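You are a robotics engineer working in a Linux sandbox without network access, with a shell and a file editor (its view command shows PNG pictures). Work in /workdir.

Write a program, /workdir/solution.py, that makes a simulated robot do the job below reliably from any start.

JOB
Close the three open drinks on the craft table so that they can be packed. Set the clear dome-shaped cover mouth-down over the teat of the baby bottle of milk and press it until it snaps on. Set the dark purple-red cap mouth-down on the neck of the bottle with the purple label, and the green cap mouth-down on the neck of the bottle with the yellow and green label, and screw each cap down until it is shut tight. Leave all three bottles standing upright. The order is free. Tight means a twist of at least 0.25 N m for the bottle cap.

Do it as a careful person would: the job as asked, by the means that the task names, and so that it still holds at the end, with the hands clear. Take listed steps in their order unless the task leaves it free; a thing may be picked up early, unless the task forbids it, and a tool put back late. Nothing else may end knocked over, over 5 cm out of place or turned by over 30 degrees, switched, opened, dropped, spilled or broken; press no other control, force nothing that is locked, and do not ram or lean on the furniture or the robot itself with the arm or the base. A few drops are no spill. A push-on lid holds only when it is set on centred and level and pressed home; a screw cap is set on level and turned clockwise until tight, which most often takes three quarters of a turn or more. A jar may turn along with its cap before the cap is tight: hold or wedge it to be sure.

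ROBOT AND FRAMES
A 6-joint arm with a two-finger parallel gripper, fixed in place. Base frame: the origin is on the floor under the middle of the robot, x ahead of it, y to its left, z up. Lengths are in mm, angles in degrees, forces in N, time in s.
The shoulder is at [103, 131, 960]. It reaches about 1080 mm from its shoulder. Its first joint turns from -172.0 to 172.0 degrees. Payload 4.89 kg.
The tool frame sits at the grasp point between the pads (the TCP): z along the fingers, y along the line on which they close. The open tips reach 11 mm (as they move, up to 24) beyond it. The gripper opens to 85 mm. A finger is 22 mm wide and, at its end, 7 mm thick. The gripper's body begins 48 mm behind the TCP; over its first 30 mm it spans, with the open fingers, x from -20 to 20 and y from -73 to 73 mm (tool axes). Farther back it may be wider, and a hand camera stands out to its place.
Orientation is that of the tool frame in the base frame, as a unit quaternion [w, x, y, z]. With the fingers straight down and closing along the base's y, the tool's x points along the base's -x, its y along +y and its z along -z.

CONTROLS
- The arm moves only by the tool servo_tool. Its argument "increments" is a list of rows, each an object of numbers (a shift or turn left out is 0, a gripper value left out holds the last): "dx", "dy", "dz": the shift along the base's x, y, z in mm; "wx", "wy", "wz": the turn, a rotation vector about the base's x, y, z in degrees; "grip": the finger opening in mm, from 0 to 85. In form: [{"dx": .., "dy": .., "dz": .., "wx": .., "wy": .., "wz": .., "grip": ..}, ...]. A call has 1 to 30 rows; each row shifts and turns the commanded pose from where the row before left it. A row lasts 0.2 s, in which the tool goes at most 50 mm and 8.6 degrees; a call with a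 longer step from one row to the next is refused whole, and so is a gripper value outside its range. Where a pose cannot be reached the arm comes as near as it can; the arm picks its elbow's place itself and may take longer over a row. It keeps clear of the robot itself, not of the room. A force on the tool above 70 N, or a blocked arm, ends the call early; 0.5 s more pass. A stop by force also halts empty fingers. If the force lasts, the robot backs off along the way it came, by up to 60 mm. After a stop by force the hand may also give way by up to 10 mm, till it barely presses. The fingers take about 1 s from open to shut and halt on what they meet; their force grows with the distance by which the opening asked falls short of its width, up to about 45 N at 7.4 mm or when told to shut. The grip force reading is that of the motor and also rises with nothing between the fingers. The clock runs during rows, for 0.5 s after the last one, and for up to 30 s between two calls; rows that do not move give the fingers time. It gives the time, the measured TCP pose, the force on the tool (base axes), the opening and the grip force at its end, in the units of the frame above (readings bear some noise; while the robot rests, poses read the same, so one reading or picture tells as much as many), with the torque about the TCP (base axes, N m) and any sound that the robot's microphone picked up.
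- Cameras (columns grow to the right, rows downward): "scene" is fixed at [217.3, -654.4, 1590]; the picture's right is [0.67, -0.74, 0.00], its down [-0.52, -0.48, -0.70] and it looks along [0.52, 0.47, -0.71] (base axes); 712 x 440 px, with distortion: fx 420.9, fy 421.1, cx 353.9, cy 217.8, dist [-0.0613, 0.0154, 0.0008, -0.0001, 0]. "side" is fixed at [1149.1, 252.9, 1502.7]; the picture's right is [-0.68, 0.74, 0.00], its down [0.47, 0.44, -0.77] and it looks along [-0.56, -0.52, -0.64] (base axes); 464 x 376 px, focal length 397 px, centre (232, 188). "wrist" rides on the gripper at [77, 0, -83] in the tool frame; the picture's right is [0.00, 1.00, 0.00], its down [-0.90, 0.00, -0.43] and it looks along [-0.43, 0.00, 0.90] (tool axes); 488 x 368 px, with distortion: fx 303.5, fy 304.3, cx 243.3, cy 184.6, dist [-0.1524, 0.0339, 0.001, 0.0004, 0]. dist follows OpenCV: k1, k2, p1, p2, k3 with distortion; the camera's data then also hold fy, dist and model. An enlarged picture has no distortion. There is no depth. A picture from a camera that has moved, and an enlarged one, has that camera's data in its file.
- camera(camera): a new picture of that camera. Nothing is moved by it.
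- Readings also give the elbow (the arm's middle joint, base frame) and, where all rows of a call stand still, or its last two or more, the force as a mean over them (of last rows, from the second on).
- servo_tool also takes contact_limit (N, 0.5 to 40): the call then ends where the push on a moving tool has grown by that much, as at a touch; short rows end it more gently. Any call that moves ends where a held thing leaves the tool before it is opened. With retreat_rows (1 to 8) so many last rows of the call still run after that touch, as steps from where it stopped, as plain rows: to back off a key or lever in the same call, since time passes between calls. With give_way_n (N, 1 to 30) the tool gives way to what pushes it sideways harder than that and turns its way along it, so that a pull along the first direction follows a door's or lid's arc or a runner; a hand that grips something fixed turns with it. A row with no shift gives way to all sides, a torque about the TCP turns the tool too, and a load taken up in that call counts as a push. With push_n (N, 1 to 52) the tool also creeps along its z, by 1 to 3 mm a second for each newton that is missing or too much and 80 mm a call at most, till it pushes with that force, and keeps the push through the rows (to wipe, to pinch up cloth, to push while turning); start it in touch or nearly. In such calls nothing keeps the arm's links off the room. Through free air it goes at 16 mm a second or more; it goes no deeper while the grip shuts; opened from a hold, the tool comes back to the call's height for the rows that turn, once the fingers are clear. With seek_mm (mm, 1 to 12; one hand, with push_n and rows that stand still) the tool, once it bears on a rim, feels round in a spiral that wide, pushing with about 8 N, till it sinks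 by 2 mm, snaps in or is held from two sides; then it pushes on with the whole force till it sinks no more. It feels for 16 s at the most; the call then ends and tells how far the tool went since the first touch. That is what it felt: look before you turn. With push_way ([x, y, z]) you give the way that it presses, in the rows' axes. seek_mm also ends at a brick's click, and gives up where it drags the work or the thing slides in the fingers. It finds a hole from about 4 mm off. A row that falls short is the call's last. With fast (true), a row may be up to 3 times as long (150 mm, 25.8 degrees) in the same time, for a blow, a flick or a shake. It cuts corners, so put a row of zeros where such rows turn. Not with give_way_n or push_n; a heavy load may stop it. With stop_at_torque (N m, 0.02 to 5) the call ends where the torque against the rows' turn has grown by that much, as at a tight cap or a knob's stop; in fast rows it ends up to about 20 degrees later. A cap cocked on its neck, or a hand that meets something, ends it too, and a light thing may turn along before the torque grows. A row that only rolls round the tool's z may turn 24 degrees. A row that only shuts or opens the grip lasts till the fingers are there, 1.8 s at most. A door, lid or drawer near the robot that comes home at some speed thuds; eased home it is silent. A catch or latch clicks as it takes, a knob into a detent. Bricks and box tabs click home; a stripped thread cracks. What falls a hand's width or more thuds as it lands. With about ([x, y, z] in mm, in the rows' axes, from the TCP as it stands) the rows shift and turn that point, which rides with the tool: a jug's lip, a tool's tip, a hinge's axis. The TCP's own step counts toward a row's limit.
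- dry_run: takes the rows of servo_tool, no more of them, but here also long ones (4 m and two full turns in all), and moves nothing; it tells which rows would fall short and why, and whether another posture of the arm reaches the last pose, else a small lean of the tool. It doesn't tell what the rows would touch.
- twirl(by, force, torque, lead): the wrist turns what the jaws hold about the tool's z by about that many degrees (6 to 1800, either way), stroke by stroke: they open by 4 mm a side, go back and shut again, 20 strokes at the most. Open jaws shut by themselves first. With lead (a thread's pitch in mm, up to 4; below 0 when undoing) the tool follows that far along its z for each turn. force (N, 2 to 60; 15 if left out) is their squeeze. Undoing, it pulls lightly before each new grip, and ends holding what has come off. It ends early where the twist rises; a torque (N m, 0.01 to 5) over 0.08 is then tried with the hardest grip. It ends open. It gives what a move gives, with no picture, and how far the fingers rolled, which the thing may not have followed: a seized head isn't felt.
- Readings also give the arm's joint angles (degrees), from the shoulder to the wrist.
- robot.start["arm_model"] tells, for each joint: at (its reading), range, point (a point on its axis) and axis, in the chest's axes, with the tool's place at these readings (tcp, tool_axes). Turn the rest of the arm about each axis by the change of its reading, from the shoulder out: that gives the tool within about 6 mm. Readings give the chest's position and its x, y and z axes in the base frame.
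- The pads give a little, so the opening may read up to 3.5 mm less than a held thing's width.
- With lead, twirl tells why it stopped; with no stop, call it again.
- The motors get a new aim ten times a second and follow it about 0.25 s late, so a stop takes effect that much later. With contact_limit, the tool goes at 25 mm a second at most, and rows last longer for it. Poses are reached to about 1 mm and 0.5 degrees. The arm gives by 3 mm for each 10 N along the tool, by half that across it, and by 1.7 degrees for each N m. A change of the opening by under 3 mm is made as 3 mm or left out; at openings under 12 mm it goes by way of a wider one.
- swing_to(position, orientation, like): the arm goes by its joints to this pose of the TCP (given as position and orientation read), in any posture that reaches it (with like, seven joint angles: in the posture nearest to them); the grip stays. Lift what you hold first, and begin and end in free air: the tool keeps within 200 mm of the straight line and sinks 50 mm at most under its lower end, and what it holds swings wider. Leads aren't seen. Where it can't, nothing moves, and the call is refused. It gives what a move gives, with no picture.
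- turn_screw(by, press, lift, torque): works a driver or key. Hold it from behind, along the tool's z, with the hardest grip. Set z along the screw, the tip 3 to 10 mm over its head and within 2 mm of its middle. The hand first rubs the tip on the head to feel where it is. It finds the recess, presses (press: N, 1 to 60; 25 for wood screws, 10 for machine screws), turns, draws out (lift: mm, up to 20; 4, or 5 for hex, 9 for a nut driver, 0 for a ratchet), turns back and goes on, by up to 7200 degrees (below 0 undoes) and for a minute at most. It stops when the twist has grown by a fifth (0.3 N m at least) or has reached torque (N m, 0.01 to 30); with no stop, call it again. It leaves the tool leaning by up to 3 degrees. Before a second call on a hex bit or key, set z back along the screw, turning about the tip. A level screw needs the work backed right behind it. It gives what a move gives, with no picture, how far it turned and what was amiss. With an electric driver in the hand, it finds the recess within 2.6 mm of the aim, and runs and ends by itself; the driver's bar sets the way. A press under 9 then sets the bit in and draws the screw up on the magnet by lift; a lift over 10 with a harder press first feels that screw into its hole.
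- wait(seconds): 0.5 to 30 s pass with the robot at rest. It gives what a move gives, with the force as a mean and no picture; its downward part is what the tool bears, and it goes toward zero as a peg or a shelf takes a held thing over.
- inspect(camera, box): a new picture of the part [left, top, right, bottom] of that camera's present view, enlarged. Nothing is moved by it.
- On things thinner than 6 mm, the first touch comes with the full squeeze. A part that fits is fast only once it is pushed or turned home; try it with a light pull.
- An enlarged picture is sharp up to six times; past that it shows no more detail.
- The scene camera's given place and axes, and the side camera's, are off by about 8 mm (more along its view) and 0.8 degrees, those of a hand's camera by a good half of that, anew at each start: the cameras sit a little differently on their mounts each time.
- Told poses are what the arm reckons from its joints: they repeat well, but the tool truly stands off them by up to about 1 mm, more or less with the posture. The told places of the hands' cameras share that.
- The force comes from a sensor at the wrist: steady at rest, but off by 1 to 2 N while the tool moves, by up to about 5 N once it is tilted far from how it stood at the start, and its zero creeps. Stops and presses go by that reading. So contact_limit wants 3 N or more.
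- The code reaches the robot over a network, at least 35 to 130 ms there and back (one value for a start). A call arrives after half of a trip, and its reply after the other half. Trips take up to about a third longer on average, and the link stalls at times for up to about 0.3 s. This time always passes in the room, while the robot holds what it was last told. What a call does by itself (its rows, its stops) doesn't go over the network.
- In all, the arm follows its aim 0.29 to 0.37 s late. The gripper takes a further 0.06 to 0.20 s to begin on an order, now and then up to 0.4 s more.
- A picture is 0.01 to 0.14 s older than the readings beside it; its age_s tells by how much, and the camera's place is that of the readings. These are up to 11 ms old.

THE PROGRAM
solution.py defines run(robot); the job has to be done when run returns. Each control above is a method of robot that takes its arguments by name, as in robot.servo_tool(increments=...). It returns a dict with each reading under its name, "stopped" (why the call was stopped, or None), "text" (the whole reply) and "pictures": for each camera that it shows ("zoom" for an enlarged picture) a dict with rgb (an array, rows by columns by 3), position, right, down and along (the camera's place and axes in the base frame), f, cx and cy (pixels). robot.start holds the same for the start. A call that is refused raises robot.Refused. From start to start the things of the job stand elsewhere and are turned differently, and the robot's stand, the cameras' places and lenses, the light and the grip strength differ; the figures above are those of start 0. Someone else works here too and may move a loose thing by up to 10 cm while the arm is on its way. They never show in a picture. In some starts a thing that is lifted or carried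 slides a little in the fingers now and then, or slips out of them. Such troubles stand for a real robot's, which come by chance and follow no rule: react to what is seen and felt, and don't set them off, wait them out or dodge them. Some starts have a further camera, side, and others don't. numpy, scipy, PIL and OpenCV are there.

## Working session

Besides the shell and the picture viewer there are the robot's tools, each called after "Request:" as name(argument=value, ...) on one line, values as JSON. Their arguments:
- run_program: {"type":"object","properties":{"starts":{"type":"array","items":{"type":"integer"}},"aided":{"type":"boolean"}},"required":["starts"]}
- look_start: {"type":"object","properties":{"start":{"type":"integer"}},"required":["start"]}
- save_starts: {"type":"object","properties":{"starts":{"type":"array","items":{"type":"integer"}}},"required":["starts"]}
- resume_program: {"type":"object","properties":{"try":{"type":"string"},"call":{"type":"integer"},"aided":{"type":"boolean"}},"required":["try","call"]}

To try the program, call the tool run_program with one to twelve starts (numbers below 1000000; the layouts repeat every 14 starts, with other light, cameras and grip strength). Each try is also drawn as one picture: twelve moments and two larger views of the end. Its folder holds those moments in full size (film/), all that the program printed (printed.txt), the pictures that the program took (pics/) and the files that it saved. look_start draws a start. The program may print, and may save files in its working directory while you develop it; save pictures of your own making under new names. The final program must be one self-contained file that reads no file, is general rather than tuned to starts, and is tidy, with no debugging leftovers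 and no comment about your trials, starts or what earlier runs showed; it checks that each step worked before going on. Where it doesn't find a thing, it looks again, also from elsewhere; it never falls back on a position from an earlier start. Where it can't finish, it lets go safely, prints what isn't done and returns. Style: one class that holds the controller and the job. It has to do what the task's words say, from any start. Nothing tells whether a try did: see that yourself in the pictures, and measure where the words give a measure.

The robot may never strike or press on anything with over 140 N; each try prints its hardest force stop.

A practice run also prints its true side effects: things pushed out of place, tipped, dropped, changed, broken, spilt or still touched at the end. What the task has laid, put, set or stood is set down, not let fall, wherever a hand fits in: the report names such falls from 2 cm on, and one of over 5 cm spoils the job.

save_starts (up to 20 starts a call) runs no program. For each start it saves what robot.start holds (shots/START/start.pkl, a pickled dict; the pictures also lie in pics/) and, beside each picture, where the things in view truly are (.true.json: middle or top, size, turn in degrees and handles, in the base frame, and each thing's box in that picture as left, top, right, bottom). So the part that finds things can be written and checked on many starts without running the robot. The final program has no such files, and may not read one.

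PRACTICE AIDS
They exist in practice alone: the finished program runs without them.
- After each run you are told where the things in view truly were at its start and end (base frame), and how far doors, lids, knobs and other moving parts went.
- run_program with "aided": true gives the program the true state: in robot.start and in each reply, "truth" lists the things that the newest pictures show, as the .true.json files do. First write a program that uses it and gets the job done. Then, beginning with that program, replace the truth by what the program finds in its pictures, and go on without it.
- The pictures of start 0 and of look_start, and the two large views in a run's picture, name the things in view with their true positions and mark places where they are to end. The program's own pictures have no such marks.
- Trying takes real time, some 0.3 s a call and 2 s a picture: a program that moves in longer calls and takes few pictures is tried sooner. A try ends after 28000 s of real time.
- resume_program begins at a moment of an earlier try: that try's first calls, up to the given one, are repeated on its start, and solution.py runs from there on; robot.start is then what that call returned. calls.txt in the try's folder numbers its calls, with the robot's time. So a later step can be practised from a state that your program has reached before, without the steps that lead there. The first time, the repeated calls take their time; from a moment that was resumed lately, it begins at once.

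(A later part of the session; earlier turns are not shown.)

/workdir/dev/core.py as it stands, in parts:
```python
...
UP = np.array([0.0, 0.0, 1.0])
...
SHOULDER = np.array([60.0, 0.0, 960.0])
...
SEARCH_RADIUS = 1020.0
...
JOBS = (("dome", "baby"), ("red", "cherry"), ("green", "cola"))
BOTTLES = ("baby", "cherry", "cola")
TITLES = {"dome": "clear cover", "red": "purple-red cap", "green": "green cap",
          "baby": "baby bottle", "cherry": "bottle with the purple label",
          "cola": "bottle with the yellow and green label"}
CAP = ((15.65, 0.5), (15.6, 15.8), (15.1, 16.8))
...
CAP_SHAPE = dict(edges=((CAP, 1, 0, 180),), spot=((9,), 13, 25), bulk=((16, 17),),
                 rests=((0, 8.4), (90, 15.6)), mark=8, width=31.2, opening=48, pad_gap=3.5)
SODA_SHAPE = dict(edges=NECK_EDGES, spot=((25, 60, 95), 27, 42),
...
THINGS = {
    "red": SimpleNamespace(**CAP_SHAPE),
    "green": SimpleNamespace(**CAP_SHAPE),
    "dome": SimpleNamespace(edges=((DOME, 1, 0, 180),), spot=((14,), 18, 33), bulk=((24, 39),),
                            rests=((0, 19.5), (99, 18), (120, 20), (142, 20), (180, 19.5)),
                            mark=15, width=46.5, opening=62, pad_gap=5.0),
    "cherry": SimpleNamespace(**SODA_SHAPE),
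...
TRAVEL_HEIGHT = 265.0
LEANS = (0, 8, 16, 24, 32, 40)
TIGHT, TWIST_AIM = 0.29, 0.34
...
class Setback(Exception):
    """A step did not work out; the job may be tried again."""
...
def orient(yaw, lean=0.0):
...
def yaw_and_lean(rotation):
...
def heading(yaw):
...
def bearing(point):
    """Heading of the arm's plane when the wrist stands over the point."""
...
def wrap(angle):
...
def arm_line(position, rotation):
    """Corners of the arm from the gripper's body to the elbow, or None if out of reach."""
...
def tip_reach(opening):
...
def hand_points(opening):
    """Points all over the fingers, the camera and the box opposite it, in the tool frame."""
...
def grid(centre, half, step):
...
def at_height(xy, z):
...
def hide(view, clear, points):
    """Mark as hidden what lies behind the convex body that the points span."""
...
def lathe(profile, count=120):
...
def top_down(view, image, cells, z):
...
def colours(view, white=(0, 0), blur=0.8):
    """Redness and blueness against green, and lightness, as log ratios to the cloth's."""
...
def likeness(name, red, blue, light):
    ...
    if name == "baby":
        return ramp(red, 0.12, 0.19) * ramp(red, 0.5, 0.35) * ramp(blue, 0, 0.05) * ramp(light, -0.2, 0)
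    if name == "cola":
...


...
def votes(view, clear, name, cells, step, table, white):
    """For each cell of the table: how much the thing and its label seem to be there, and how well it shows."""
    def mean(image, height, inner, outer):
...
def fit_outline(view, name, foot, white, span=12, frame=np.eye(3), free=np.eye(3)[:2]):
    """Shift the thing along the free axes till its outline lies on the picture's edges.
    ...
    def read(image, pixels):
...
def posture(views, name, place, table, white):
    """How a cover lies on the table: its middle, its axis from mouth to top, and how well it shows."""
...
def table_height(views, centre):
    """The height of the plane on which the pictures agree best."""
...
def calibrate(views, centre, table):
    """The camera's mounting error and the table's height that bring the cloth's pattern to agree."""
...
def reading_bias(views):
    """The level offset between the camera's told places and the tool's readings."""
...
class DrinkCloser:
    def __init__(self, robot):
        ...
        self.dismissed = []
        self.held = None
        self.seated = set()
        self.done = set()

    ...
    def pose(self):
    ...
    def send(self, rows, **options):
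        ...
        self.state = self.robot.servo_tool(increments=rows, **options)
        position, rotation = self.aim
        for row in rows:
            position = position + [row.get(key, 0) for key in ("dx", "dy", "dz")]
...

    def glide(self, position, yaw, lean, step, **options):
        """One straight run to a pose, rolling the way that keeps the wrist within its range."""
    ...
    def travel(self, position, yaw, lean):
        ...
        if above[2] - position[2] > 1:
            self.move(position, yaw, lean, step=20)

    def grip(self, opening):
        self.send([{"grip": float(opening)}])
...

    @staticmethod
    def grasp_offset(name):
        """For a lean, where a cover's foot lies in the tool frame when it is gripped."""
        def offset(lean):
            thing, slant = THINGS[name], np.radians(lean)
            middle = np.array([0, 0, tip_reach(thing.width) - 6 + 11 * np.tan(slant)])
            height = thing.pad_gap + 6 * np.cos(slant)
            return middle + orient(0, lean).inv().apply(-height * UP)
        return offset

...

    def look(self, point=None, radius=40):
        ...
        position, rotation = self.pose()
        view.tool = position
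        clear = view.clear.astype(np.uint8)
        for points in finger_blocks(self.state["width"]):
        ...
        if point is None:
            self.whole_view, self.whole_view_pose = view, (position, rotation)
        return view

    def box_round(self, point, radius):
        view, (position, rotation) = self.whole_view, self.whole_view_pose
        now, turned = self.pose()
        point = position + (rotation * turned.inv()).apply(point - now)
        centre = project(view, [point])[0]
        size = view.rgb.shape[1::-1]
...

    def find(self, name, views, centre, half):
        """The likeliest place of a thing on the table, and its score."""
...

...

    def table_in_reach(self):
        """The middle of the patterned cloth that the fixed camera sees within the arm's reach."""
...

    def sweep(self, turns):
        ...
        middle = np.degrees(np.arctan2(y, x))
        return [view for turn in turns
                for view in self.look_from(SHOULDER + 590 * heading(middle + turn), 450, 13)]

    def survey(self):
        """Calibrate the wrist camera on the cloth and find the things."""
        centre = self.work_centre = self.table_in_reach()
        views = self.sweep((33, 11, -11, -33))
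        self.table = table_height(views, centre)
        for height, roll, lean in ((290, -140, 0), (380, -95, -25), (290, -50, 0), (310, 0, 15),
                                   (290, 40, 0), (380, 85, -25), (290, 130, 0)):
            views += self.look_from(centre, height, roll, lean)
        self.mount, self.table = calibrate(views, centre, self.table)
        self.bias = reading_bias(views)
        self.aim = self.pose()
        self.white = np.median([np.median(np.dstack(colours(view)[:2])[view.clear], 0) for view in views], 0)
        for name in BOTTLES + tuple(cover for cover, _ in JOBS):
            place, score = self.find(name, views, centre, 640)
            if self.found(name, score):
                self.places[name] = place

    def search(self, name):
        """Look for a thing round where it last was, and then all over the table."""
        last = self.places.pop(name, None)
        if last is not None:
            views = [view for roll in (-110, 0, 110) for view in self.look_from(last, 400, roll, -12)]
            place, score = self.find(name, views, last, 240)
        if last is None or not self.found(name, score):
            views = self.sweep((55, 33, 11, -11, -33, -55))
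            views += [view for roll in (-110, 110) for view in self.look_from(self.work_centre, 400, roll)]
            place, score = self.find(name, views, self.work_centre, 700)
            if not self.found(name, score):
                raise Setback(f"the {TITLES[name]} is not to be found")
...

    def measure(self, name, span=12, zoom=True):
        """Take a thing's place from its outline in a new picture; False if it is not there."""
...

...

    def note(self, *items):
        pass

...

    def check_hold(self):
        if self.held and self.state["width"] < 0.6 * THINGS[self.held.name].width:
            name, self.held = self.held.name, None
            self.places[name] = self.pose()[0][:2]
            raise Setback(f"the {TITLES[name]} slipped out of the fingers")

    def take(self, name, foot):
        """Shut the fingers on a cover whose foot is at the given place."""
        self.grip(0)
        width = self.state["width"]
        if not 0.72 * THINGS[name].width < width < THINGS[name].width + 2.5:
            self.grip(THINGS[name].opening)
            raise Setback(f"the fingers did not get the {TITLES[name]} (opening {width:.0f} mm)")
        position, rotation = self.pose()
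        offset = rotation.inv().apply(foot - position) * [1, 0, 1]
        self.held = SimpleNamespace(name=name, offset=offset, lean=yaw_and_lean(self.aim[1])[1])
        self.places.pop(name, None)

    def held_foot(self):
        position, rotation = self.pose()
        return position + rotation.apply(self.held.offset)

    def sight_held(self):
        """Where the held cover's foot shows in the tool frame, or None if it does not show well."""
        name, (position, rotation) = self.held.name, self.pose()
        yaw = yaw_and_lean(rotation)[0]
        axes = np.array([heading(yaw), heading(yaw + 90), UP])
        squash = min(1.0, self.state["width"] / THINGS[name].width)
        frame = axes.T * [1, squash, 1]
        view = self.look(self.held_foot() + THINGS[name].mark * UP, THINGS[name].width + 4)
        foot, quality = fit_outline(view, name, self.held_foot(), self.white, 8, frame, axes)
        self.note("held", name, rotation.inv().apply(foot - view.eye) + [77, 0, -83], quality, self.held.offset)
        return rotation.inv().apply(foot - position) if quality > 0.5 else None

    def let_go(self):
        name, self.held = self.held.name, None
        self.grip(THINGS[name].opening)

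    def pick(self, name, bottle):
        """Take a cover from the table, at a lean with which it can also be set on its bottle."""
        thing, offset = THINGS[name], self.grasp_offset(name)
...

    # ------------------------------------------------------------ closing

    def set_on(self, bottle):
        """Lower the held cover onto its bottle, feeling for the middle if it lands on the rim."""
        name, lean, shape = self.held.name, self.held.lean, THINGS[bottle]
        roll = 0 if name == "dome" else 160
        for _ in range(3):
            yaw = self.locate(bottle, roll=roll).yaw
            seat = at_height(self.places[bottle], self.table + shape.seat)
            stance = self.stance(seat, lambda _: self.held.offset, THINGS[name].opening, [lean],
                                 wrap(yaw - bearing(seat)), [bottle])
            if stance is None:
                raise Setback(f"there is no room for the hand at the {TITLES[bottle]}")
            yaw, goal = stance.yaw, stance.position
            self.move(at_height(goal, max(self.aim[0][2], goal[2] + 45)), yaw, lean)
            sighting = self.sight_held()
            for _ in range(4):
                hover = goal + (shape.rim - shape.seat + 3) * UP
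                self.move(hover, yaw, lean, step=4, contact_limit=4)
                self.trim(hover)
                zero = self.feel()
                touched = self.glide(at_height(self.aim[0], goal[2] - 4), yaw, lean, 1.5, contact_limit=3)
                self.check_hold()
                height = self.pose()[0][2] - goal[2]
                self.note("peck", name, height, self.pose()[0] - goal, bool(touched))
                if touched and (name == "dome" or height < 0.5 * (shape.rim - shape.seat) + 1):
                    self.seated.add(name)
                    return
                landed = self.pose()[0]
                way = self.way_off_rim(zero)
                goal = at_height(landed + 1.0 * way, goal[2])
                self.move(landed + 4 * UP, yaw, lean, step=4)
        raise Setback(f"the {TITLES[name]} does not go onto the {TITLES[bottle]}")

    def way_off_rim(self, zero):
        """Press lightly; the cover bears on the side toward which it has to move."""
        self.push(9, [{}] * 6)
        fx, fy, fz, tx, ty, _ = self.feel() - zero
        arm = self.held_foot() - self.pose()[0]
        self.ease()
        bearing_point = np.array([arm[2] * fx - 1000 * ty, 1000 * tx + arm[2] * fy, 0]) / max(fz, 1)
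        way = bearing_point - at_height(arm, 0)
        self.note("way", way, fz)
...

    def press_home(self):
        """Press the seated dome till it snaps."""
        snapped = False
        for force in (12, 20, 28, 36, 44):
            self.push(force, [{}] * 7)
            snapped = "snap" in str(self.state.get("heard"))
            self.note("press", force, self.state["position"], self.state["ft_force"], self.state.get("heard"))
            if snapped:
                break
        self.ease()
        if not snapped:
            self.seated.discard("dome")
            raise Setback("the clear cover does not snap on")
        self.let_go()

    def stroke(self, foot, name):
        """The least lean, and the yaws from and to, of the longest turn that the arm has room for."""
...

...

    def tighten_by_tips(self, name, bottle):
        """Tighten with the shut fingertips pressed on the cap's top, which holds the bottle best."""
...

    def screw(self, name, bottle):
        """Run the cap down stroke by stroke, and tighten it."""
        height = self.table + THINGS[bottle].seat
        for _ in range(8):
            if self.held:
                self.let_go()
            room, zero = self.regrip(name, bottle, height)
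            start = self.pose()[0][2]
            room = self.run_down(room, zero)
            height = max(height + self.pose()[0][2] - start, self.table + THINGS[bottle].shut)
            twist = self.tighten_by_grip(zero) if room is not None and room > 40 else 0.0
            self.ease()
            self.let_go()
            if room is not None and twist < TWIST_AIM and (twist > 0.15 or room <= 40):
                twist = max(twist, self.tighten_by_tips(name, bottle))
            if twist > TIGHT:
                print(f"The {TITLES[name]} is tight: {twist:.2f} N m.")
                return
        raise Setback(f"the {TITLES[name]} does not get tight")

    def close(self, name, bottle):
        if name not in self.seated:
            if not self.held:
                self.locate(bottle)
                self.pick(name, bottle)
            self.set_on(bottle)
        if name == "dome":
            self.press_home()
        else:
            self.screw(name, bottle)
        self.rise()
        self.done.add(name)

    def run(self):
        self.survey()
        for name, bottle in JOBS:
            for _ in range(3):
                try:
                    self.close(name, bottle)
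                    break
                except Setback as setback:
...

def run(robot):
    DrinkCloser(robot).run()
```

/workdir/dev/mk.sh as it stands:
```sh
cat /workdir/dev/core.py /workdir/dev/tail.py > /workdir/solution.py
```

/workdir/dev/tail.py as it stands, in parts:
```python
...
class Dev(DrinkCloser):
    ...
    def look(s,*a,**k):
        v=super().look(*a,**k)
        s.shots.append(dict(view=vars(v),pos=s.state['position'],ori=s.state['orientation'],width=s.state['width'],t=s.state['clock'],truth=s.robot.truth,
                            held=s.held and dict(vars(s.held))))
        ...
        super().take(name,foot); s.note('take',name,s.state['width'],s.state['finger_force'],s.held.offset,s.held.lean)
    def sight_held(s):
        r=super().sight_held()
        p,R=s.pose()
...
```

```bash
cd /workdir/dev && sed -i 's/ramp(red, 0.12, 0.19) \* ramp(red, 0.5, 0.35) \* ramp(blue, 0, 0.05)/ramp(red, 0.09, 0.16) * ramp(red, 0.5, 0.35) * ramp(blue, -0.04, 0.03)/' core.py && python t6.py | awk '{print $1,$2,$3,$4,$11,$12,$13}' | paste - - 
```

```text
start2 baby 12 0.64/0.17 dome 3 0.92/0.38	start3 baby 6 0.72/0.17 dome 6 0.92/0.22
start5 baby 3 0.64/0.16 dome 3 0.94/0.29	start6 baby 6 0.74/0.22 dome 6 0.56/0.11
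start7 baby 6 0.81/0.19 dome 3 0.94/0.34	start8 baby 8 0.72/0.15 dome 3 0.83/0.25
start9 baby 6 0.56/0.17 dome 6 0.90/0.23	start10 baby 6 0.67/0.16 dome 3 0.87/0.30
start11 baby 3 0.68/0.15 dome 3 0.86/0.27	start12 baby 3 0.62/0.22 dome 3 0.96/0.42
start13 baby 3 0.67/0.20 dome 3 0.88/0.27	start14 baby 6 0.70/0.16 dome 3 0.81/0.25
start15 baby 3 0.81/0.18 dome 6 0.72/0.19	start16 baby 6 0.77/0.18 dome 3 0.94/0.26
start17 baby 3 0.62/0.25 dome 6 0.90/0.22	start18 baby 8 0.57/0.12 dome 3 0.78/0.46
start19 baby 3 0.69/0.22 dome 6 0.93/0.24	start20 baby 10 0.33/0.16 dome 8 0.68/0.47
start21 baby 6 0.79/0.22 dome 3 0.96/0.30	start22 baby 3 0.62/0.21 dome 3 0.87/0.23
```

```bash
cd /workdir/dev && python - <<'EOF'
s=open('core.py').read()
def rep(a,b,n=1):
    global s
    assert s.count(a)>=1,a
    s=s.replace(a,b)
def between(a,b,new):
    global s
    i=s.index(a); j=s.index(b,i); s=s[:i]+new+s[j:]

rep('''        self.held = None
        self.seated = set()
''','''        self.whole_view = None
        self.held = None
        self.astray = set()
        self.retaken = set()
        self.seated = set()
''')
rep('''            self.move(position, yaw, lean, step=20)

''','''            self.move(position, yaw, lean, step=10, contact_limit=8)

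''')
rep('''        view.tool = position
''','''        view.tool, view.tool_axes = position, rotation
''')
rep('''            self.whole_view, self.whole_view_pose = view, (position, rotation)
''','''            self.whole_view = view
''')
rep('''        view, (position, rotation) = self.whole_view, self.whole_view_pose
        now, turned = self.pose()
        point = position + (rotation * turned.inv()).apply(point - now)
''','''        """The part of the wrist camera's present view that shows the room round a point."""
        view, (position, rotation) = self.whole_view, self.pose()
        point = view.tool + (view.tool_axes * rotation.inv()).apply(point - position)
''')
between('    def find(self','    def table_in_reach','''    def past_bottles(self, view):
        """The part of a picture in which no bottle hides the table."""
        clear = view.clear.astype(np.uint8)
        for bottle in set(BOTTLES) & set(self.places):
            bulk = THINGS[bottle].bulk
            hide(view, clear, at_height(self.places[bottle], self.table) + lathe(((bulk[0][0], 0),) + bulk, 24))
        return clear > 0

    def find(self, name, views, centre, half):
        """Note the likeliest place of a thing on the table; False if no place is likely."""
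        step = 4
        cells, total, labels, weight = grid(centre, half, step), 0.0, 0.0, 0.0
        for view in views:
            clear = view.clear if name in BOTTLES else self.past_bottles(view)
            score, label, shown = votes(view, clear, name, cells, step, self.table, self.white)
            total, labels, weight = total + score * shown, labels + label * shown, weight + shown
        scores = total / np.maximum(weight, 1) * weight / (weight + 0.3)
        scores *= 0.2 + 0.8 * np.minimum(labels / (0.25 * weight + 0.01), 1)
        scores[np.linalg.norm(cells - SHOULDER[:2], axis=-1) > SEARCH_RADIUS] = 0
        for other, place in self.dismissed:
            if other == name:
                scores[np.linalg.norm(cells - place, axis=-1) < 45] = 0
        best = np.unravel_index(scores.argmax(), scores.shape)
        self.note("find", name, cells[best], scores[best])
        if scores[best] > 0.25:
            self.places[name] = cells[best]
        return scores[best] > 0.25

    def hover(self, point, height, roll, lean=0):
        """Go above a point, or as near to it as the arm reaches."""
        position, yaw = at_height(point, self.table + height), bearing(point) + roll
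        inward = at_height(SHOULDER - position, 0)
        for share in np.arange(0, 0.7, 0.02):
            if arm_line(position + share * inward, orient(yaw, lean)):
                self.travel(position + share * inward, yaw, lean)
                return True
        return False

    def look_from(self, point, stands):
        """Pictures from above a point, for each height, roll and lean that the arm reaches."""
        return [self.look() for stand in stands if self.hover(point, *stand)]

''')
between('''        return [view for turn in turns''','    def measure(self','''        return [view for turn in turns
                for view in self.look_from(SHOULDER + 590 * heading(middle + turn), [(450, 13)])]

    def survey(self):
        """Calibrate the wrist camera on the cloth and find the things."""
        centre = self.work_centre = self.table_in_reach()
        views = self.sweep((33, 11, -11, -33))
        self.table = table_height(views, centre)
        views += self.look_from(centre, ((290, -140, 0), (380, -95, -25), (290, -50, 0), (310, 0, 15),
                                         (290, 40, 0), (380, 85, -25), (290, 130, 0)))
        self.mount, self.table = calibrate(views, centre, self.table)
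        self.bias = self.bias + reading_bias(views)
        self.aim = self.pose()
        self.white = np.median([np.median(np.dstack(colours(view)[:2])[view.clear], 0) for view in views], 0)
        for name in BOTTLES + COVERS:
            if self.find(name, views, centre, 640) and name in COVERS:
                self.free_spots.append(self.places[name])

    def search(self, name):
        """Look for a thing round where it last was, and then all over the table."""
        last = self.places.pop(name, None)
        if last is not None:
            views = self.look_from(last, [(400, roll, -12) for roll in (-110, 0, 110)])
            if views and self.find(name, views, last, 240):
                return
        views = self.sweep((55, 33, 11, -11, -33, -55))
        views += self.look_from(self.work_centre, [(400, -110), (400, 110)])
        if not self.find(name, views, self.work_centre, 700):
            raise Setback(f"the {TITLES[name]} is not to be found")

''')
between('    def measure(self','    def note(self','''    def measure(self, name, span=12):
        """Take a thing's place from its outline in a new picture; False if it is not there."""
        shown, lift = name, 0.0
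        for cover, bottle in JOBS:
            if name == bottle != "baby" and cover in self.seated:
                shown, lift = cover, THINGS[bottle].shut
        foot = at_height(self.places[name], self.table + lift)
        view = self.look(foot + THINGS[shown].mark * UP, 40 + span)
        foot, quality = fit_outline(view, shown, foot, self.white, span)
        self.note("measure", name, foot, quality)
        if quality > 0.5:
            self.places[name] = foot[:2]
        return quality > 0.5

    def locate(self, bottle, roll=0):
        """Go over a bottle and measure where its top is.  Gives the yaw of that look."""
        misses = []
        for _ in range(6):
            if bottle not in self.places:
                self.search(bottle)
            place = self.places[bottle]
            mark = at_height(place, self.table + THINGS[bottle].mark)
            stance = self.stance(mark, lambda lean: [0, 0, 95 + lean / 2], self.state["width"], LEANS, roll)
            if stance:
                self.travel(stance.position, stance.yaw, stance.lean)
            if stance and self.measure(bottle, span=20):
                if np.linalg.norm(self.places[bottle] - place) < 12:
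                    return stance.yaw
                continue
            if sum(np.linalg.norm(place - miss) < 30 for miss in misses) > 1:
                self.dismissed.append((bottle, place))
            misses.append(place)
            roll = wrap(roll + 120)
            self.search(bottle)
        raise Setback(f"the top of the {TITLES[bottle]} does not show clearly")

    def locate_neighbours(self, name):
        for bottle in BOTTLES:
            if bottle in self.places and np.linalg.norm(self.places[bottle] - self.places[name]) < 280:
                self.locate(bottle)

    def study(self, name):
        """See from all sides how a cover lies.  Gives its middle and axis, or None if it is not there."""
        place, views = self.places[name], []
        for roll in (-135, -45, 45, 135):
            if self.hover(place - 80 * heading(bearing(place) + roll)[:2], TRAVEL_HEIGHT, roll):
                view = self.look(at_height(place, self.table + 15), 70)
                clear = self.past_bottles(view)
                if top_down(view, clear, grid(place, 20, 5), self.table + 15).mean() > 0.6:
                    view.clear = clear
                    views.append(view)
        if not views:
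            return None
        middle, axis, score = posture(views, name, place, self.table, self.white)
        self.note("posture", name, middle, axis, score, len(views))
        return (middle, axis) if score > 0.38 else None

''')
between('    def check_hold(self','    # ------------------------------------------------------------ closing','''    def check_hold(self):
        if self.held and self.state["width"] < 0.55 * THINGS[self.held.name].width:
            name, self.held = self.held.name, None
            self.places[name] = self.pose()[0][:2]
            self.astray.add(name)
            self.seated.discard(name)
            raise Setback(f"the {TITLES[name]} slipped out of the fingers")

    def take(self, name, point):
        """Shut the fingers on a cover, and note where a point on its axis then lies in the tool frame."""
        self.grip(0)
        width = self.state["width"]
        if not 0.66 * THINGS[name].width < width < THINGS[name].width + 2.5:
            self.grip(THINGS[name].opening)
            raise Setback(f"the fingers did not get the {TITLES[name]} (opening {width:.0f} mm)")
        position, rotation = self.pose()
        offset = rotation.inv().apply(point - position) * [1, 0, 1]
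        self.held = SimpleNamespace(name=name, offset=offset, lean=yaw_and_lean(self.aim[1])[1])
        self.places.pop(name, None)

    def held_point(self):
        position, rotation = self.pose()
        return position + rotation.apply(self.held.offset)

    def track_held(self):
        """See whether the upright cover has slid in the fingers.  False if it is too far off to follow."""
        thing, rotation = THINGS[self.held.name], self.pose()[1]
        yaw, expected = yaw_and_lean(rotation)[0], self.held_point()
        axes = np.array([heading(yaw), heading(yaw + 90), UP])
        frame = axes.T * [1, min(1.0, self.state["width"] / thing.width), 1]
        view = self.look(expected + thing.mark * UP, thing.width + 4)
        foot, quality = fit_outline(view, self.held.name, expected, self.white, 8, frame, axes)
        slide = rotation.inv().apply(foot - expected) * [1, 0, 1]
        self.note("held", self.held.name, slide, quality, self.held.offset)
        if quality < 0.45:
            return False
        self.held.offset = self.held.offset + slide * (abs(slide) > thing.blur)
        return np.linalg.norm(slide) < 7.5

    def let_go(self):
        name, self.held = self.held.name, None
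        self.grip(THINGS[name].opening)

    def pick(self, name, bottle):
        """Take a cover from the table, at a lean with which it can also be set on its bottle."""
        thing, offset = THINGS[name], self.grasp_offset(name)
        if name in self.places and name not in self.astray:
            self.locate_neighbours(name)
        for _ in range(4):
            if name in self.astray or name not in self.places:
                self.stand_up(name)
            planned, seat = self.places[name], at_height(self.places[bottle], self.table + THINGS[bottle].seat)
            leans = [lean for lean in LEANS if self.stance(seat, offset, thing.opening, [lean], 0, [bottle, name])]
            stance = self.stance(at_height(planned, self.table), offset, thing.opening, leans, 0, [name])
            self.note("stance", name, stance)
            if stance is None:
                self.turn_over(name, at_height(planned, self.table + thing.mark), UP)
                continue
            yaw, lean = stance.yaw, stance.lean
            self.travel(at_height(stance.position, self.table + TRAVEL_HEIGHT), yaw, lean)
            if not self.measure(name):
                self.astray.add(name)
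            elif np.linalg.norm(self.places[name] - planned) < 3:
                break
        else:
            raise Setback(f"the {TITLES[name]} does not show clearly")
        for height in (45, 0):
            goal = at_height(self.places[name], self.table + height) - orient(yaw, lean).apply(offset(lean))
            self.move(at_height(goal, self.aim[0][2]), yaw, lean)
            self.move(goal, yaw, lean, step=5, contact_limit=6)
            if not self.measure(name, span=5):
                self.astray.add(name)
                raise Setback(f"the {TITLES[name]} is no longer under the hand")
        foot = at_height(self.places[name], self.table)
        self.trim(foot - orient(yaw, lean).apply(offset(lean)), 0.5)
        self.take(name, foot)
        self.rise()

    def free_stance(self, name, offset, lean):
        """A pose that has a point of the tool low over a free spot, and the hand on the robot's side of it."""
        hand, best = hand_points(THINGS[name].opening), None
        for first, second in itertools.combinations_with_replacement(self.free_spots, 2):
            spot = at_height((first + second) / 2, self.table + THINGS[name].width / 2 - 3)
            room = min([np.linalg.norm(spot[:2] - place) for other, place in self.places.items()
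                        if other != name] + [120])
            for roll in range(-160, 161, 20):
                yaw = bearing(spot) + roll
                position = spot - orient(yaw, lean).apply(offset)
                gap = self.clearance(position, orient(yaw, lean), hand, [name])
                merit = min(gap, 14) + room / 6 + 0.3 * lean * np.cos(np.radians(roll))
                if gap > 1 and room > 70 and (best is None or merit > best.merit):
                    best = SimpleNamespace(position=position, yaw=yaw, lean=lean, merit=merit)
        return best

    def put_down(self, lean):
        """Lower the held cover onto a free spot of the table till it touches, and let go."""
        name = self.held.name
        stance = self.free_stance(name, self.pad_middle(name), lean)
        if stance is None:
            raise Setback(f"there is no free spot for the {TITLES[name]}")
        self.travel(stance.position + 40 * UP, stance.yaw, lean)
        self.glide(stance.position - 16 * UP, stance.yaw, lean, 2.5, contact_limit=3)
        self.check_hold()
        self.places[name] = self.held_point()[:2]
        self.astray.add(name)
        self.let_go()
        self.rise()

    def turn_over(self, name, middle, axis):
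        """Take a cover across its width, tilt it toward upright and set it down on a free spot."""
        hand, offset = hand_points(THINGS[name].opening), self.pad_middle(name)
        end_leans = [lean for lean in (-56, -48, -24, 0, 16, 32, 42) if self.free_stance(name, offset, lean)]
        turns = range(0, 360, 15) if abs(axis[2]) > 0.9 else (0, 180, -12, 12, 168, 192)
        best = None
        for turn, lean in itertools.product(turns, range(-48, 41, 8)):
            yaw = np.degrees(np.arctan2(axis[1], axis[0])) + turn
            rotation = orient(yaw, lean)
            position = middle - rotation.apply(offset)
            position[2] = max(position[2], self.table + 2.5 - rotation.apply(hand)[:, 2].min())
            gap = self.clearance(position, rotation, hand, [name])
            for end_lean in end_leans if gap > 1 else []:
                upright = (orient(0, end_lean) * rotation.inv()).apply(axis)[2]
                tilt = np.degrees(np.arccos(np.clip(upright, -1, 1)))
                merit = min(gap, 14) - 0.4 * abs(lean) - tilt
                if best is None or merit > best.merit:
                    best = SimpleNamespace(position=position, yaw=yaw, lean=lean, end_lean=end_lean, merit=merit)
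        self.note("turn_over", best)
        if best is None:
            raise Setback(f"there is no room for the hand at the {TITLES[name]}")
        self.travel(best.position + 45 * UP, best.yaw, best.lean)
        self.move(best.position, best.yaw, best.lean, step=5, contact_limit=6)
        self.astray.add(name)
        self.take(name, middle)
        self.put_down(best.end_lean)

    def stand_up(self, name):
        """Find a cover that has fallen or was moved, and turn it mouth-down if it lies otherwise."""
        for _ in range(8):
            self.search(name)
            self.locate_neighbours(name)
            lie = self.study(name)
            if lie is None:
                self.dismissed.append((name, self.places[name]))
                continue
            middle, axis = lie
            self.places[name] = middle[:2]
            self.free_spots = self.free_spots or [middle[:2]]
            if axis[2] > 0.9:
                self.astray.discard(name)
                return
            self.turn_over(name, middle, axis)
        raise Setback(f"the {TITLES[name]} does not come to lie mouth-down")

''')
rep('''    @staticmethod
    def grasp_offset(name):''','''    @staticmethod
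    def pad_middle(name):
        """The point of the tool frame at which the pads hold a cover."""
        return np.array([0, 0, tip_reach(THINGS[name].width) - 6])

    def grasp_offset(self, name):''')
rep('''            thing, slant = THINGS[name], np.radians(lean)
            middle = np.array([0, 0, tip_reach(thing.width) - 6 + 11 * np.tan(slant)])
            height = thing.pad_gap + 6 * np.cos(slant)
''','''            slant = np.radians(lean)
            middle = self.pad_middle(name) + [0, 0, 11 * np.tan(slant)]
            height = THINGS[name].pad_gap + 6 * np.cos(slant)
''')
rep('held_foot','held_point')
rep('''BOTTLES = ("baby", "cherry", "cola")
''','''COVERS, BOTTLES = zip(*JOBS)
''')
rep("opening=48, pad_gap=3.5)","opening=48, pad_gap=3.5, blur=(1.1, 0, 1.6))")
rep("opening=62, pad_gap=5.0)","opening=62, pad_gap=5.0, blur=(3.0, 0, 2.6))")
between('    def set_on(self','    def way_off_rim','''    def set_on(self, bottle):
        """Lower the held cover onto its bottle, feeling for the middle if it lands on the rim."""
        name, lean, shape = self.held.name, self.held.lean, THINGS[bottle]
        depth = shape.rim - shape.seat
        for _ in range(3):
            yaw = self.locate(bottle, roll=0 if name == "dome" else 160)
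            seat = at_height(self.places[bottle], self.table + shape.seat)
            stance = self.stance(seat, lambda _: self.held.offset, THINGS[name].opening, [lean],
                                 wrap(yaw - bearing(seat)), [bottle])
            if stance is None:
                raise Setback(f"there is no room for the hand at the {TITLES[bottle]}")
            yaw = stance.yaw
            self.move(at_height(stance.position, max(self.aim[0][2], stance.position[2] + 45)), yaw, lean)
            if not self.track_held() and name not in self.retaken:
                self.retaken.add(name)
                raise Setback(f"the {TITLES[name]} no longer sits right in the fingers")
            for _ in range(4):
                above = seat + (depth + 3) * UP - orient(yaw, lean).apply(self.held.offset)
                self.move(above, yaw, lean, step=4, contact_limit=4)
                self.trim(above)
                zero = self.feel()
                touched = self.glide(self.aim[0] - (depth + 13) * UP, yaw, lean, 1.5, contact_limit=3)
                self.check_hold()
                self.note("peck", name, self.held_point() - seat, bool(touched))
                if touched and self.sits(bottle):
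                    return
                if not touched or name == "dome":
                    break
                landed = self.held_point()
                seat = at_height(landed + self.way_off_rim(zero), seat[2])
                if self.sits(bottle):
                    return
                self.move(self.pose()[0] + 4 * UP, yaw, lean, step=4)
        raise Setback(f"the {TITLES[name]} does not go onto the {TITLES[bottle]}")

    def sits(self, bottle):
        """Whether the held cover, which bears on its bottle, has gone down over the rim."""
        shape = THINGS[bottle]
        if abs(self.held_point()[2] - self.table - shape.seat) > 2.5:
            self.track_held()
        if self.held_point()[2] - self.table > shape.seat + 6:
            return False
        self.seated.add(self.held.name)
        return True

''')
between('    def press_home(self','    def stroke(self','''    def press_home(self):
        """Press the seated dome till it snaps."""
        for force in (12, 20, 28, 36, 44):
            self.push(force, [{}] * 7)
            self.note("press", force, self.state["position"], self.state["ft_force"], self.state.get("heard"))
            if "snap" in self.sounds:
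                break
        self.ease()
        if "snap" not in self.sounds:
            self.seated.discard("dome")
            raise Setback("the clear cover does not snap on")
        self.done.add("dome")
        self.let_go()

''')
rep('''        position, rotation = self.aim
        for row in rows:''','''        self.sounds += str(self.state.get("heard") or "")
        position, rotation = self.aim
        for row in rows:''')
rep('''        self.held = None
        self.astray''','''        self.sounds = ""
        self.held = None
        self.astray''')
rep('''    def tighten_by_tips(self''','''    def draw_nearer(self, bottle):
        """Move a far bottle a little by its cap, so that the hand can stand upright on top of it."""
        top = at_height(self.places[bottle], self.table + THINGS[bottle].shut + CAP[-1][1])
        inward = at_height(SHOULDER - top, 0) / np.linalg.norm((SHOULDER - top)[:2])
        shifts = [shift for shift in range(0, 41, 5) if self.stroke(top + shift * inward, self.held.name)[0] == 0]
        if not shifts or shifts[0] == 0:
            return
        start, shift = self.pose()[0], shifts[0] * inward
        yaw, lean = yaw_and_lean(self.aim[1])
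        self.move(start + 5 * UP, yaw, lean, step=2)
        self.move(start + 5 * UP + shift, yaw, lean, step=4, contact_limit=8)
        self.glide(start - 8 * UP + shift, yaw, lean, 1.5, contact_limit=6)
        self.places[bottle] = self.held_point()[:2]

    def tighten_by_tips(self''')
between('    def screw(self','def run(robot)','''    def screw(self, name, bottle):
        """Run the cap down stroke by stroke, and tighten it."""
        height = self.table + THINGS[bottle].seat
        for _ in range(8):
            if self.held:
                self.let_go()
            room, zero = self.regrip(name, bottle, height)
            start = self.pose()[0][2]
            room = self.run_down(room, zero)
            height = max(height + self.pose()[0][2] - start, self.table + THINGS[bottle].shut)
            twist = self.tighten_by_grip(zero) if room is not None and room > 40 else 0.0
            self.ease()
            by_tips = room is not None and twist < TWIST_AIM and (twist > 0.15 or room <= 40)
            if by_tips and twist < TIGHT:
                self.draw_nearer(bottle)
            self.let_go()
            if by_tips:
                twist = max(twist, self.tighten_by_tips(name, bottle))
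            if twist > TIGHT:
                print(f"The {TITLES[name]} is tight: {twist:.2f} N m.")
                self.done.add(name)
                return
        raise Setback(f"the {TITLES[name]} does not get tight")

    # ------------------------------------------------------------ the job

    def close(self, name, bottle):
        self.rise()
        self.grip(THINGS[name].opening)
        self.locate(bottle)
        if name not in self.seated:
            self.sounds = ""
            self.pick(name, bottle)
            self.set_on(bottle)
        if name == "dome":
            self.press_home()
        else:
            self.screw(name, bottle)
        self.rise()

    def get_clear(self):
        """Leave what the hand holds in a safe place and go up."""
        self.aim = self.pose()
        if self.held and self.held.name in self.seated:
            self.ease()
            self.let_go()
        elif self.held:
            self.put_down(self.held.lean)
        self.rise()

    def attempt(self, step, *arguments):
        """Run a step; after a setback, say so and get clear.  Gives whether the step worked."""
        for action in (lambda: step(*arguments), self.get_clear, self.get_clear):
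            try:
                action()
                return action != self.get_clear
            except (Setback, ValueError, self.robot.Refused) as setback:
                print(f"Setback: {setback}.")
        return False

    def run(self):
        if any(self.attempt(self.survey) for _ in range(2)):
            for name, bottle in JOBS * 2:
                for _ in range(3):
                    if name not in self.done and not self.held:
                        self.dismissed.clear()
                        self.attempt(self.close, name, bottle)
        for name, bottle in JOBS:
            if name not in self.done:
                print(f"Not done: the {TITLES[name]} is not fast on the {TITLES[bottle]}.")
            elif not self.attempt(self.locate, bottle):
                print(f"Not done: the {TITLES[bottle]} is closed but is not seen to stand upright.")
        self.attempt(self.get_clear)


''')
open('core.py','w').write(s)
t=open('tail.py').read()
t=t.replace('''    def sight_held(s):
        r=super().sight_held()''','''    def track_held(s):
        r=super().track_held()''').replace("view=vars(v),","view={k:x for k,x in vars(v).items() if k!='tool_axes'},")
open('tail.py','w').write(t)
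EOF
cd .. && sh dev/mk.sh && python -m pyflakes solution.py 2>&1 | head; python -c "import solution"
```

```text
python3.13: No module named pyflakes
```

```bash
cd /workdir && python - <<'EOF'
s=open('dev/core.py').read()
s=s.replace('''            stance = self.stance(at_height(planned, self.table), offset, thing.opening, leans, 0, [name])
''','''            if not leans:
                raise Setback(f"the {TITLES[bottle]} is out of reach")
            stance = self.stance(at_height(planned, self.table), offset, thing.opening, leans, 0, [name])
''')
open('dev/core.py','w').write(s)
EOF
sh dev/mk.sh
```

```text
(no output)
```

Request:
run_program(starts=[8,13,17,19,20,12], aided=true)

```text
start 8: the program ran to its end; ended at 492 s after 315 calls; force stops 0; side effects: none; picture: runs/025_start8/film.png
truly, at the start (base frame, mm): teat ring middle [828.0, -287.0, 898.0], turned -52.0 degrees; cherry soda bottle middle [777.0, -409.0, 856.0], turned 81.0 degrees; cola bottle middle [609.0, -433.0, 856.0], turned 47.0 degrees; bottle cap middle [481.0, -410.0, 758.0], turned -45.0 degrees
truly, at the end (base frame, mm): teat ring middle [828.0, -287.0, 898.0], turned -52.0 degrees; cherry soda bottle middle [776.0, -408.0, 856.0], turned 26.0 degrees; cola bottle middle [606.0, -432.0, 856.0], turned 8.0 degrees; bottle cap middle [606.0, -432.0, 956.0], turned 9.0 degrees; bottle cap middle [776.0, -408.0, 957.0], turned 1.0 degrees; teat cover middle [828.0, -287.0, 916.0], turned -53.0 degrees; baby bottle middle [828.0, -287.0, 817.0], turned -52.0 degrees
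truly, parts that move: flip spout turns from 0 (shut) to 108 (open) degrees: 108 at the start, 108 to 108 on the way, 108 at the end
The purple-red cap is tight: 0.34 N m.
The green cap is tight: 0.37 N m.
RESULT ['dome', 'green', 'red'] 492.3

start 13: the program ran to its end; ended at 444 s after 282 calls; force stops 0; side effects: none; picture: runs/025_start13/film.png
truly, at the start (base frame, mm): teat ring middle [718.0, -134.0, 898.0], turned 143.0 degrees; cherry soda bottle middle [691.0, -374.0, 856.0], turned -72.0 degrees; cola bottle middle [456.0, -628.0, 856.0], turned -73.0 degrees; baby bottle middle [718.0, -134.0, 817.0], turned 143.0 degrees; bottle cap middle [622.0, -198.0, 758.0], turned -45.0 degrees
truly, at the end (base frame, mm): teat ring middle [719.0, -134.0, 898.0], turned 143.0 degrees; cherry soda bottle middle [692.0, -374.0, 856.0], turned -135.0 degrees; cola bottle middle [454.0, -626.0, 856.0], turned -111.0 degrees; bottle cap middle [454.0, -626.0, 956.0], turned -10.0 degrees; bottle cap middle [692.0, -374.0, 957.0], turned -19.0 degrees; speckled pencil box lid middle [721.0, -793.0, 773.0], turned to -0.0 degrees (shut 0.0, open 115.0); speckled pencil box middle [723.0, -793.0, 761.0], turned -83.0 degrees; flip-spout lid middle [865.0, -722.0, 971.0], turned -23.0 degrees; flip spout middle [862.0, -753.0, 1002.0], turned to 108.0 degrees (shut 0.0, open 108.0)
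truly, parts that move: flip spout turns from 0 (shut) to 108 (open) degrees: 108 at the start, 108 to 108 on the way, 108 at the end; speckled pencil box lid turns from 0 (shut) to 115 (open) degrees: -0 at the start, -0 to -0 on the way, -0 at the end
The purple-red cap is tight: 0.35 N m.
The green cap is tight: 0.39 N m.
RESULT ['dome', 'green', 'red'] 443.7

start 17: the program ran to its end; ended at 886 s after 509 calls; force stops 0; side effects: none; picture: runs/025_start17/film.png
truly, at the start (base frame, mm): teat ring middle [709.0, -233.0, 898.0], turned -161.0 degrees; cherry soda bottle middle [668.0, -150.0, 856.0], turned -48.0 degrees; cola bottle middle [719.0, -432.0, 856.0], turned -45.0 degrees; teat cover middle [728.0, -92.0, 769.0], turned -45.0 degrees; baby bottle middle [709.0, -233.0, 817.0], turned -161.0 degrees; bottle cap middle [587.0, -233.0, 758.0], turned -45.0 degrees
truly, at the end (base frame, mm): teat ring middle [709.0, -232.0, 898.0], turned -161.0 degrees; cherry soda bottle middle [668.0, -150.0, 856.0], turned -110.0 degrees; cola bottle middle [719.0, -432.0, 856.0], turned -95.0 degrees; bottle cap middle [719.0, -432.0, 956.0], turned 84.0 degrees; teat cover middle [709.0, -232.0, 916.0], turned 14.0 degrees; bottle cap middle [668.0, -150.0, 957.0], turned 5.0 degrees; baby bottle middle [709.0, -232.0, 817.0], turned -161.0 degrees; frosted water bottle middle [828.0, -769.0, 861.0], turned -23.0 degrees
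truly, parts that move: speckled pencil box lid turns from 0 (shut) to 115 (open) degrees: -0 at the start, -0 to -0 on the way, -0 at the end
The purple-red cap is tight: 0.37 N m.
Setback: the green cap slipped out of the fingers.
Setback: the green cap slipped out of the fingers.
The green cap is tight: 0.36 N m.
RESULT ['dome', 'green', 'red'] 886.3

start 19: the program ran to its end; ended at 628 s after 411 calls; force stops 0; side effects: none; picture: runs/025_start19/film.png
truly, at the start (base frame, mm): teat ring middle [759.0, -14.0, 898.0], turned -174.0 degrees; cherry soda bottle middle [697.0, -144.0, 856.0], turned -4.0 degrees; cola bottle middle [806.0, -418.0, 856.0], turned -62.0 degrees
truly, at the end (base frame, mm): teat ring middle [760.0, -14.0, 898.0], turned -175.0 degrees; cherry soda bottle middle [694.0, -143.0, 856.0], turned -71.0 degrees; cola bottle middle [808.0, -419.0, 856.0], turned -148.0 degrees; bottle cap middle [808.0, -419.0, 956.0], turned -99.0 degrees; bottle cap middle [694.0, -143.0, 957.0], turned 9.0 degrees; flip-spout lid middle [901.0, -757.0, 971.0], turned -23.0 degrees; frosted water bottle middle [899.0, -768.0, 861.0], turned -23.0 degrees; teat cover middle [760.0, -14.0, 916.0], turned -32.0 degrees
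Setback: the purple-red cap no longer sits right in the fingers.
The purple-red cap is tight: 0.38 N m.
The green cap is tight: 0.35 N m.
RESULT ['dome', 'green', 'red'] 628.1

start 20: the program ran to its end; ended at 544 s after 367 calls; force stops 0; side effects: none; picture: runs/025_start20/film.png
truly, at the start (base frame, mm): teat ring middle [943.0, -59.0, 898.0], turned 127.0 degrees; cherry soda bottle middle [688.0, -214.0, 856.0], turned -178.0 degrees; cola bottle middle [615.0, -459.0, 856.0], turned 152.0 degrees; teat cover middle [799.0, -162.0, 769.0], turned -45.0 degrees
truly, at the end (base frame, mm): teat ring middle [943.0, -59.0, 898.0], turned 127.0 degrees; cherry soda bottle middle [689.0, -214.0, 856.0], turned 77.0 degrees; cola bottle middle [616.0, -458.0, 856.0], turned 138.0 degrees; bottle cap middle [616.0, -458.0, 956.0], turned 29.0 degrees; bottle cap middle [689.0, -214.0, 957.0], turned -16.0 degrees
The purple-red cap is tight: 0.33 N m.
The green cap is tight: 0.30 N m.
RESULT ['dome', 'green', 'red'] 544.1

start 12: the program ran to its end; ended at 568 s after 355 calls; force stops 0; side effects: none; picture: runs/025_start12/film.png
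truly, at the start (base frame, mm): teat ring middle [719.0, -377.0, 898.0], turned -21.0 degrees; cherry soda bottle middle [651.0, -245.0, 856.0], turned 101.0 degrees; cola bottle middle [355.0, -681.0, 856.0], turned -116.0 degrees
truly, at the end (base frame, mm): teat ring middle [719.0, -377.0, 898.0], turned -21.0 degrees; cherry soda bottle middle [652.0, -246.0, 856.0], turned 45.0 degrees; cola bottle middle [356.0, -682.0, 856.0], turned -137.0 degrees; bottle cap middle [356.0, -682.0, 956.0], turned 7.0 degrees
truly, parts that move: speckled pencil box lid turns from 0 (shut) to 115 (open) degrees: -0 at the start, -0 to -0 on the way, -0 at the end
The purple-red cap is tight: 0.33 N m.
The green cap is tight: 0.30 N m.
RESULT ['dome', 'green', 'red'] 567.7
```

```bash
cd /workdir/runs; grep -v " turn \| measure \(baby\|cherry\|cola\)\|regrip\|stance" 025_start17/log.txt | sed -n '/purple-red cap is tight/,$p' | cut -c1-200 | head -50; echo; grep -v " turn \| measure \|regrip\|stance\| find " 025_start19/log.txt | cut -c1-160 | sed -n 8,24p; echo; grep "dome\|baby\|press" 025_start20/log.txt | cut -c1-150
```

```text
The purple-red cap is tight: 0.37 N m.
[336 c218 #37] measure green [445.5, -375.48, 749.55] 0.87
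[349 c223 #38] measure green [445.68, -375.58, 749.55] 1.0
[354 c226 #39] measure green [445.94, -375.8, 749.55] 0.99
[357 c229 #39] take green 31.5 28.6 [-0.25, 0.0, 27.55] 0.0
[363 c231 #39] EVENT thud stopped in row 9: the held thing left the tool; the commande [546.5, -396.6, 1024.0] 0.0
Setback: the green cap slipped out of the fingers.
[381 c241 #43] find green [655.07, -376.93] 0.68
[410 c257 #50] posture green [653.07, -377.93, 757.95] [-0.0, -0.0, -1.0] 0.78 4
[410 c257 #50] turn_over {'position': [650.13, -366.95, 775.49], 'yaw': -75.0, 'lean': 40, 'end_lean': -56, 'merit': -86.0}
[432 c263 #50] take green 31.5 28.8 [2.03, -0.0, 20.69] 40.0
[480 c279 #53] find green [514.08, -307.86] 0.59
[510 c296 #60] posture green [514.08, -309.86, 765.15] [0.34, -0.94, 0.0] 0.75 4
[510 c296 #60] turn_over {'position': [517.29, -318.66, 780.14], 'yaw': 110.0, 'lean': 32, 'end_lean': -56, 'merit': -0.8}
[528 c301 #60] take green 31.3 28.6 [0.05, 0.0, 17.13] 32.0
[573 c316 #63] find green [515.78, -298.4] 0.87
[602 c332 #70] posture green [516.78, -299.4, 757.95] [0.0, 0.0, 1.0] 0.77 4
[609 c335 #71] measure green [516.37, -299.75, 749.55] 0.81
[620 c339 #72] measure green [516.68, -299.47, 749.55] 1.0
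[626 c343 #73] measure green [516.8, -299.63, 749.55] 0.91
[633 c349 #73] take green 30.8 29.0 [-0.14, 0.0, 27.15] 0.0
[638 c351 #73] EVENT thud stopped in row 9: the held thing left the tool; the commande [593.3, -349.7, 1024.0] 0.0
Setback: the green cap slipped out of the fingers.
[657 c361 #77] find green [673.87, -334.03] 0.85
[685 c377 #84] posture green [672.87, -332.03, 757.95] [0.0, 0.0, 1.0] 0.77 4
[692 c379 #85] measure green [672.12, -332.55, 749.55] 0.9
[705 c385 #86] measure green [672.33, -332.44, 749.55] 1.0
[710 c388 #87] measure green [672.68, -332.84, 749.55] 0.93
[714 c391 #87] take green 31.5 28.6 [0.17, -0.0, 26.75] 0.0
[724 c396 #89] held green [0.98, -0.0, -0.85] 1.0 [0.17, -0.0, 26.75]
[724 c396 #89]    in-hand truth [0.27, 0.14, 18.2] 0 -154.0 117
[736 c403 #89] peck green [-0.29, 0.35, -0.5] True
[759 c422 #91] take green 31.3 28.9 [0.5, -0.0, 27.85] 0.0
[807 c450 #93] take green 31.5 28.5 [-0.1, 0.0, 27.05] 0.0
[849 c480 #94] top [-0.13, 0.44, 0.75]
The green cap is tight: 0.36 N m.

[151 c93 #25] take red 31.2 30.9 [-0.34, 0.0, 27.89] 0.0
[163 c99 #27] held red [0.42, 0.0, -7.9] 1.0 [-0.34, 0.0, 27.89]
[163 c99 #27]    in-hand truth [-1.21, 0.59, 12.01] 0 161.0 136
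Setback: the purple-red cap no longer sits right in the fingers.
[231 c129 #37] posture red [588.05, -304.77, 758.4] [0.0, 0.0, 1.0] 0.78 4
[261 c146 #40] take red 31.2 30.6 [-0.64, -0.0, 27.09] 0.0
[272 c152 #42] held red [0.39, 0.0, -0.08] 1.0 [-0.64, -0.0, 27.09]
[272 c152 #42]    in-hand truth [-1.02, -0.32, 18.2] 0 139.0 135
[286 c162 #42] peck red [0.36, -0.1, 9.31] True
[286 c163 #43] held red [0.44, 0.0, -0.54] 1.0 [-0.64, 0.0, 27.09]
[286 c163 #43]    in-hand truth [-0.68, 0.32, 18.4] 0 139.0 135
[294 c169 #43] way [-5.69, 3.79, 0.0] 10.12
[316 c188 #45] take red 31.2 31.0 [0.04, -0.0, 26.8] 0.0
[362 c216 #47] take red 31.2 31.1 [-0.62, -0.0, 26.6] 0.0
[403 c248 #48] top [-0.83, -0.17, -0.2]
The purple-red cap is tight: 0.38 N m.
[455 c286 #52] take green 31.2 30.4 [-0.05, -0.0, 26.6] 0.0

[30 c23 #10] find baby [931.89, -63.05] 0.35
[30 c23 #10] find dome [803.89, -155.05] 0.63
[30 c23 #10] survey [0.24, 0.76, 0.0] [547.89, -399.05] [3.45, 2.82, -7.21, 0.04, -0.21, 0.11] 749.41 [-0.0, -0.02] {'baby': [932.0, -63.0], 'cherry':
[50 c28 #11] measure baby [943.4, -56.58, 749.41] 0.52
[56 c32 #12] measure baby [943.36, -56.69, 749.41] 0.6
[61 c36 #13] measure baby [943.45, -56.66, 749.41] 0.69
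[65 c39 #14] stance dome {'position': [805.49, -153.27, 777.43], 'yaw': -131.93, 'lean': 8, 'gap': 14.11, 'merit': 9.7}
[69 c41 #15] measure dome [798.9, -160.49, 749.41] 0.96
[69 c41 #15] stance dome {'position': [796.52, -160.18, 777.43], 'yaw': -7.46, 'lean': 8, 'gap': 13.79, 'merit': 10.44}
[74 c43 #16] measure dome [799.42, -160.28, 749.41] 0.97
[85 c47 #17] measure dome [798.86, -160.05, 749.41] 0.94
[90 c50 #18] measure dome [798.83, -159.97, 749.41] 0.92
[97 c56 #18] take dome 38.1 31.8 [2.14, -0.0, 28.67] 8.0
[104 c60 #19] measure baby [943.43, -56.57, 749.41] 0.57
[106 c62 #20] held dome [0.87, 0.0, -0.52] 0.48 [2.14, -0.0, 28.67]
[117 c68 #20] peck dome [0.17, 0.02, -0.8] True
[119 c69 #20] press 12 [941.6, -56.8, 924.1] [-1.8, 0.1, 10.9] snap
[536 c361 #47] measure baby [943.78, -56.69, 749.41] 0.69
```

```bash
cd /workdir/dev && cat > t8.py <<'EOF'
from ds import *
from core import *
rng=np.random.default_rng(0); Q={}
for r in runs('025*')+['023_start5','024_start5']:
    d=load(r); c=robot(d)
    for s in d['shots'][11:]:
        v=s['view']
        if v.dist.any() or v.eye[2]<1090 or rng.random()<0.5: continue
        for name in ('baby','cola','dome','red','green'):
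            ray=v.axes@np.array([(244-v.lens[0,2])/v.lens[0,0],(184-v.lens[1,2])/v.lens[1,1],1]); z=750+THINGS[name].mark
            p=v.eye+ray*(z-v.eye[2])/ray[2]
            key={'baby':'teat','cola':'bottle','dome':'cover','red':'cap','green':'cap'}[name]
            near=[t for t in s['truth'] if key in t['name'] and np.linalg.norm(np.array(t['centre'][:2])-p[:2])<45]
            if near and all(t['tilt'] in(0,180) for t in near): continue
            if v.lens[0,0]/np.linalg.norm(p-v.eye)*30>170: continue
            f,q=fit_outline(v,name,at_height(p,750),d['white'],20 if name in BOTTLES else 12)
            Q.setdefault(name+('-tilted' if near else ''),[]).append(q)
for k,v in Q.items(): print(k,len(v),np.round(np.sort(v)[-6:],2))
EOF
python t8.py; grep -h " measure " ../runs/01[89]*/log.txt ../runs/025*/log.txt | awk '{print $5,$NF}' | sort -k1,1 -k2,2n | awk '{c[$1]++; if(c[$1]<=8) a[$1]=a[$1]" "$2} END {for(k in a) print k,c[k],a[k]}'
```

```text
baby 73 [0.41 0.45 0.45 0.47 0.49 0.51]
dome 77 [0.34 0.34 0.34 0.36 0.36 0.36]
red 63 [0.39 0.39 0.4  0.41 0.41 0.43]
green 63 [0.36 0.41 0.41 0.43 0.44 0.49]
cola 16 [0.22 0.25 0.25 0.25 0.26 0.26]
cola-tilted 4 [0.83 0.89 0.9  0.97]
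red-tilted 4 [0.   0.   0.   0.29]
green-tilted 4 [0.   0.2  0.3  0.33]
dome-tilted 2 [0.5  0.52]
cola 108  0.72 0.73 0.79 0.8 0.82 0.83 0.83 0.83
red 81  0.83 0.83 0.88 0.88 0.88 0.89 0.89 0.89
baby 112  0.52 0.57 0.6 0.61 0.63 0.67 0.67 0.67
dome 100  0.1 0.32 0.33 0.34 0.34 0.37 0.38 0.38
cherry 121  0.27 0.71 0.71 0.74 0.75 0.76 0.76 0.78
green 90  0.0 0.0 0.81 0.82 0.83 0.83 0.84 0.86
```

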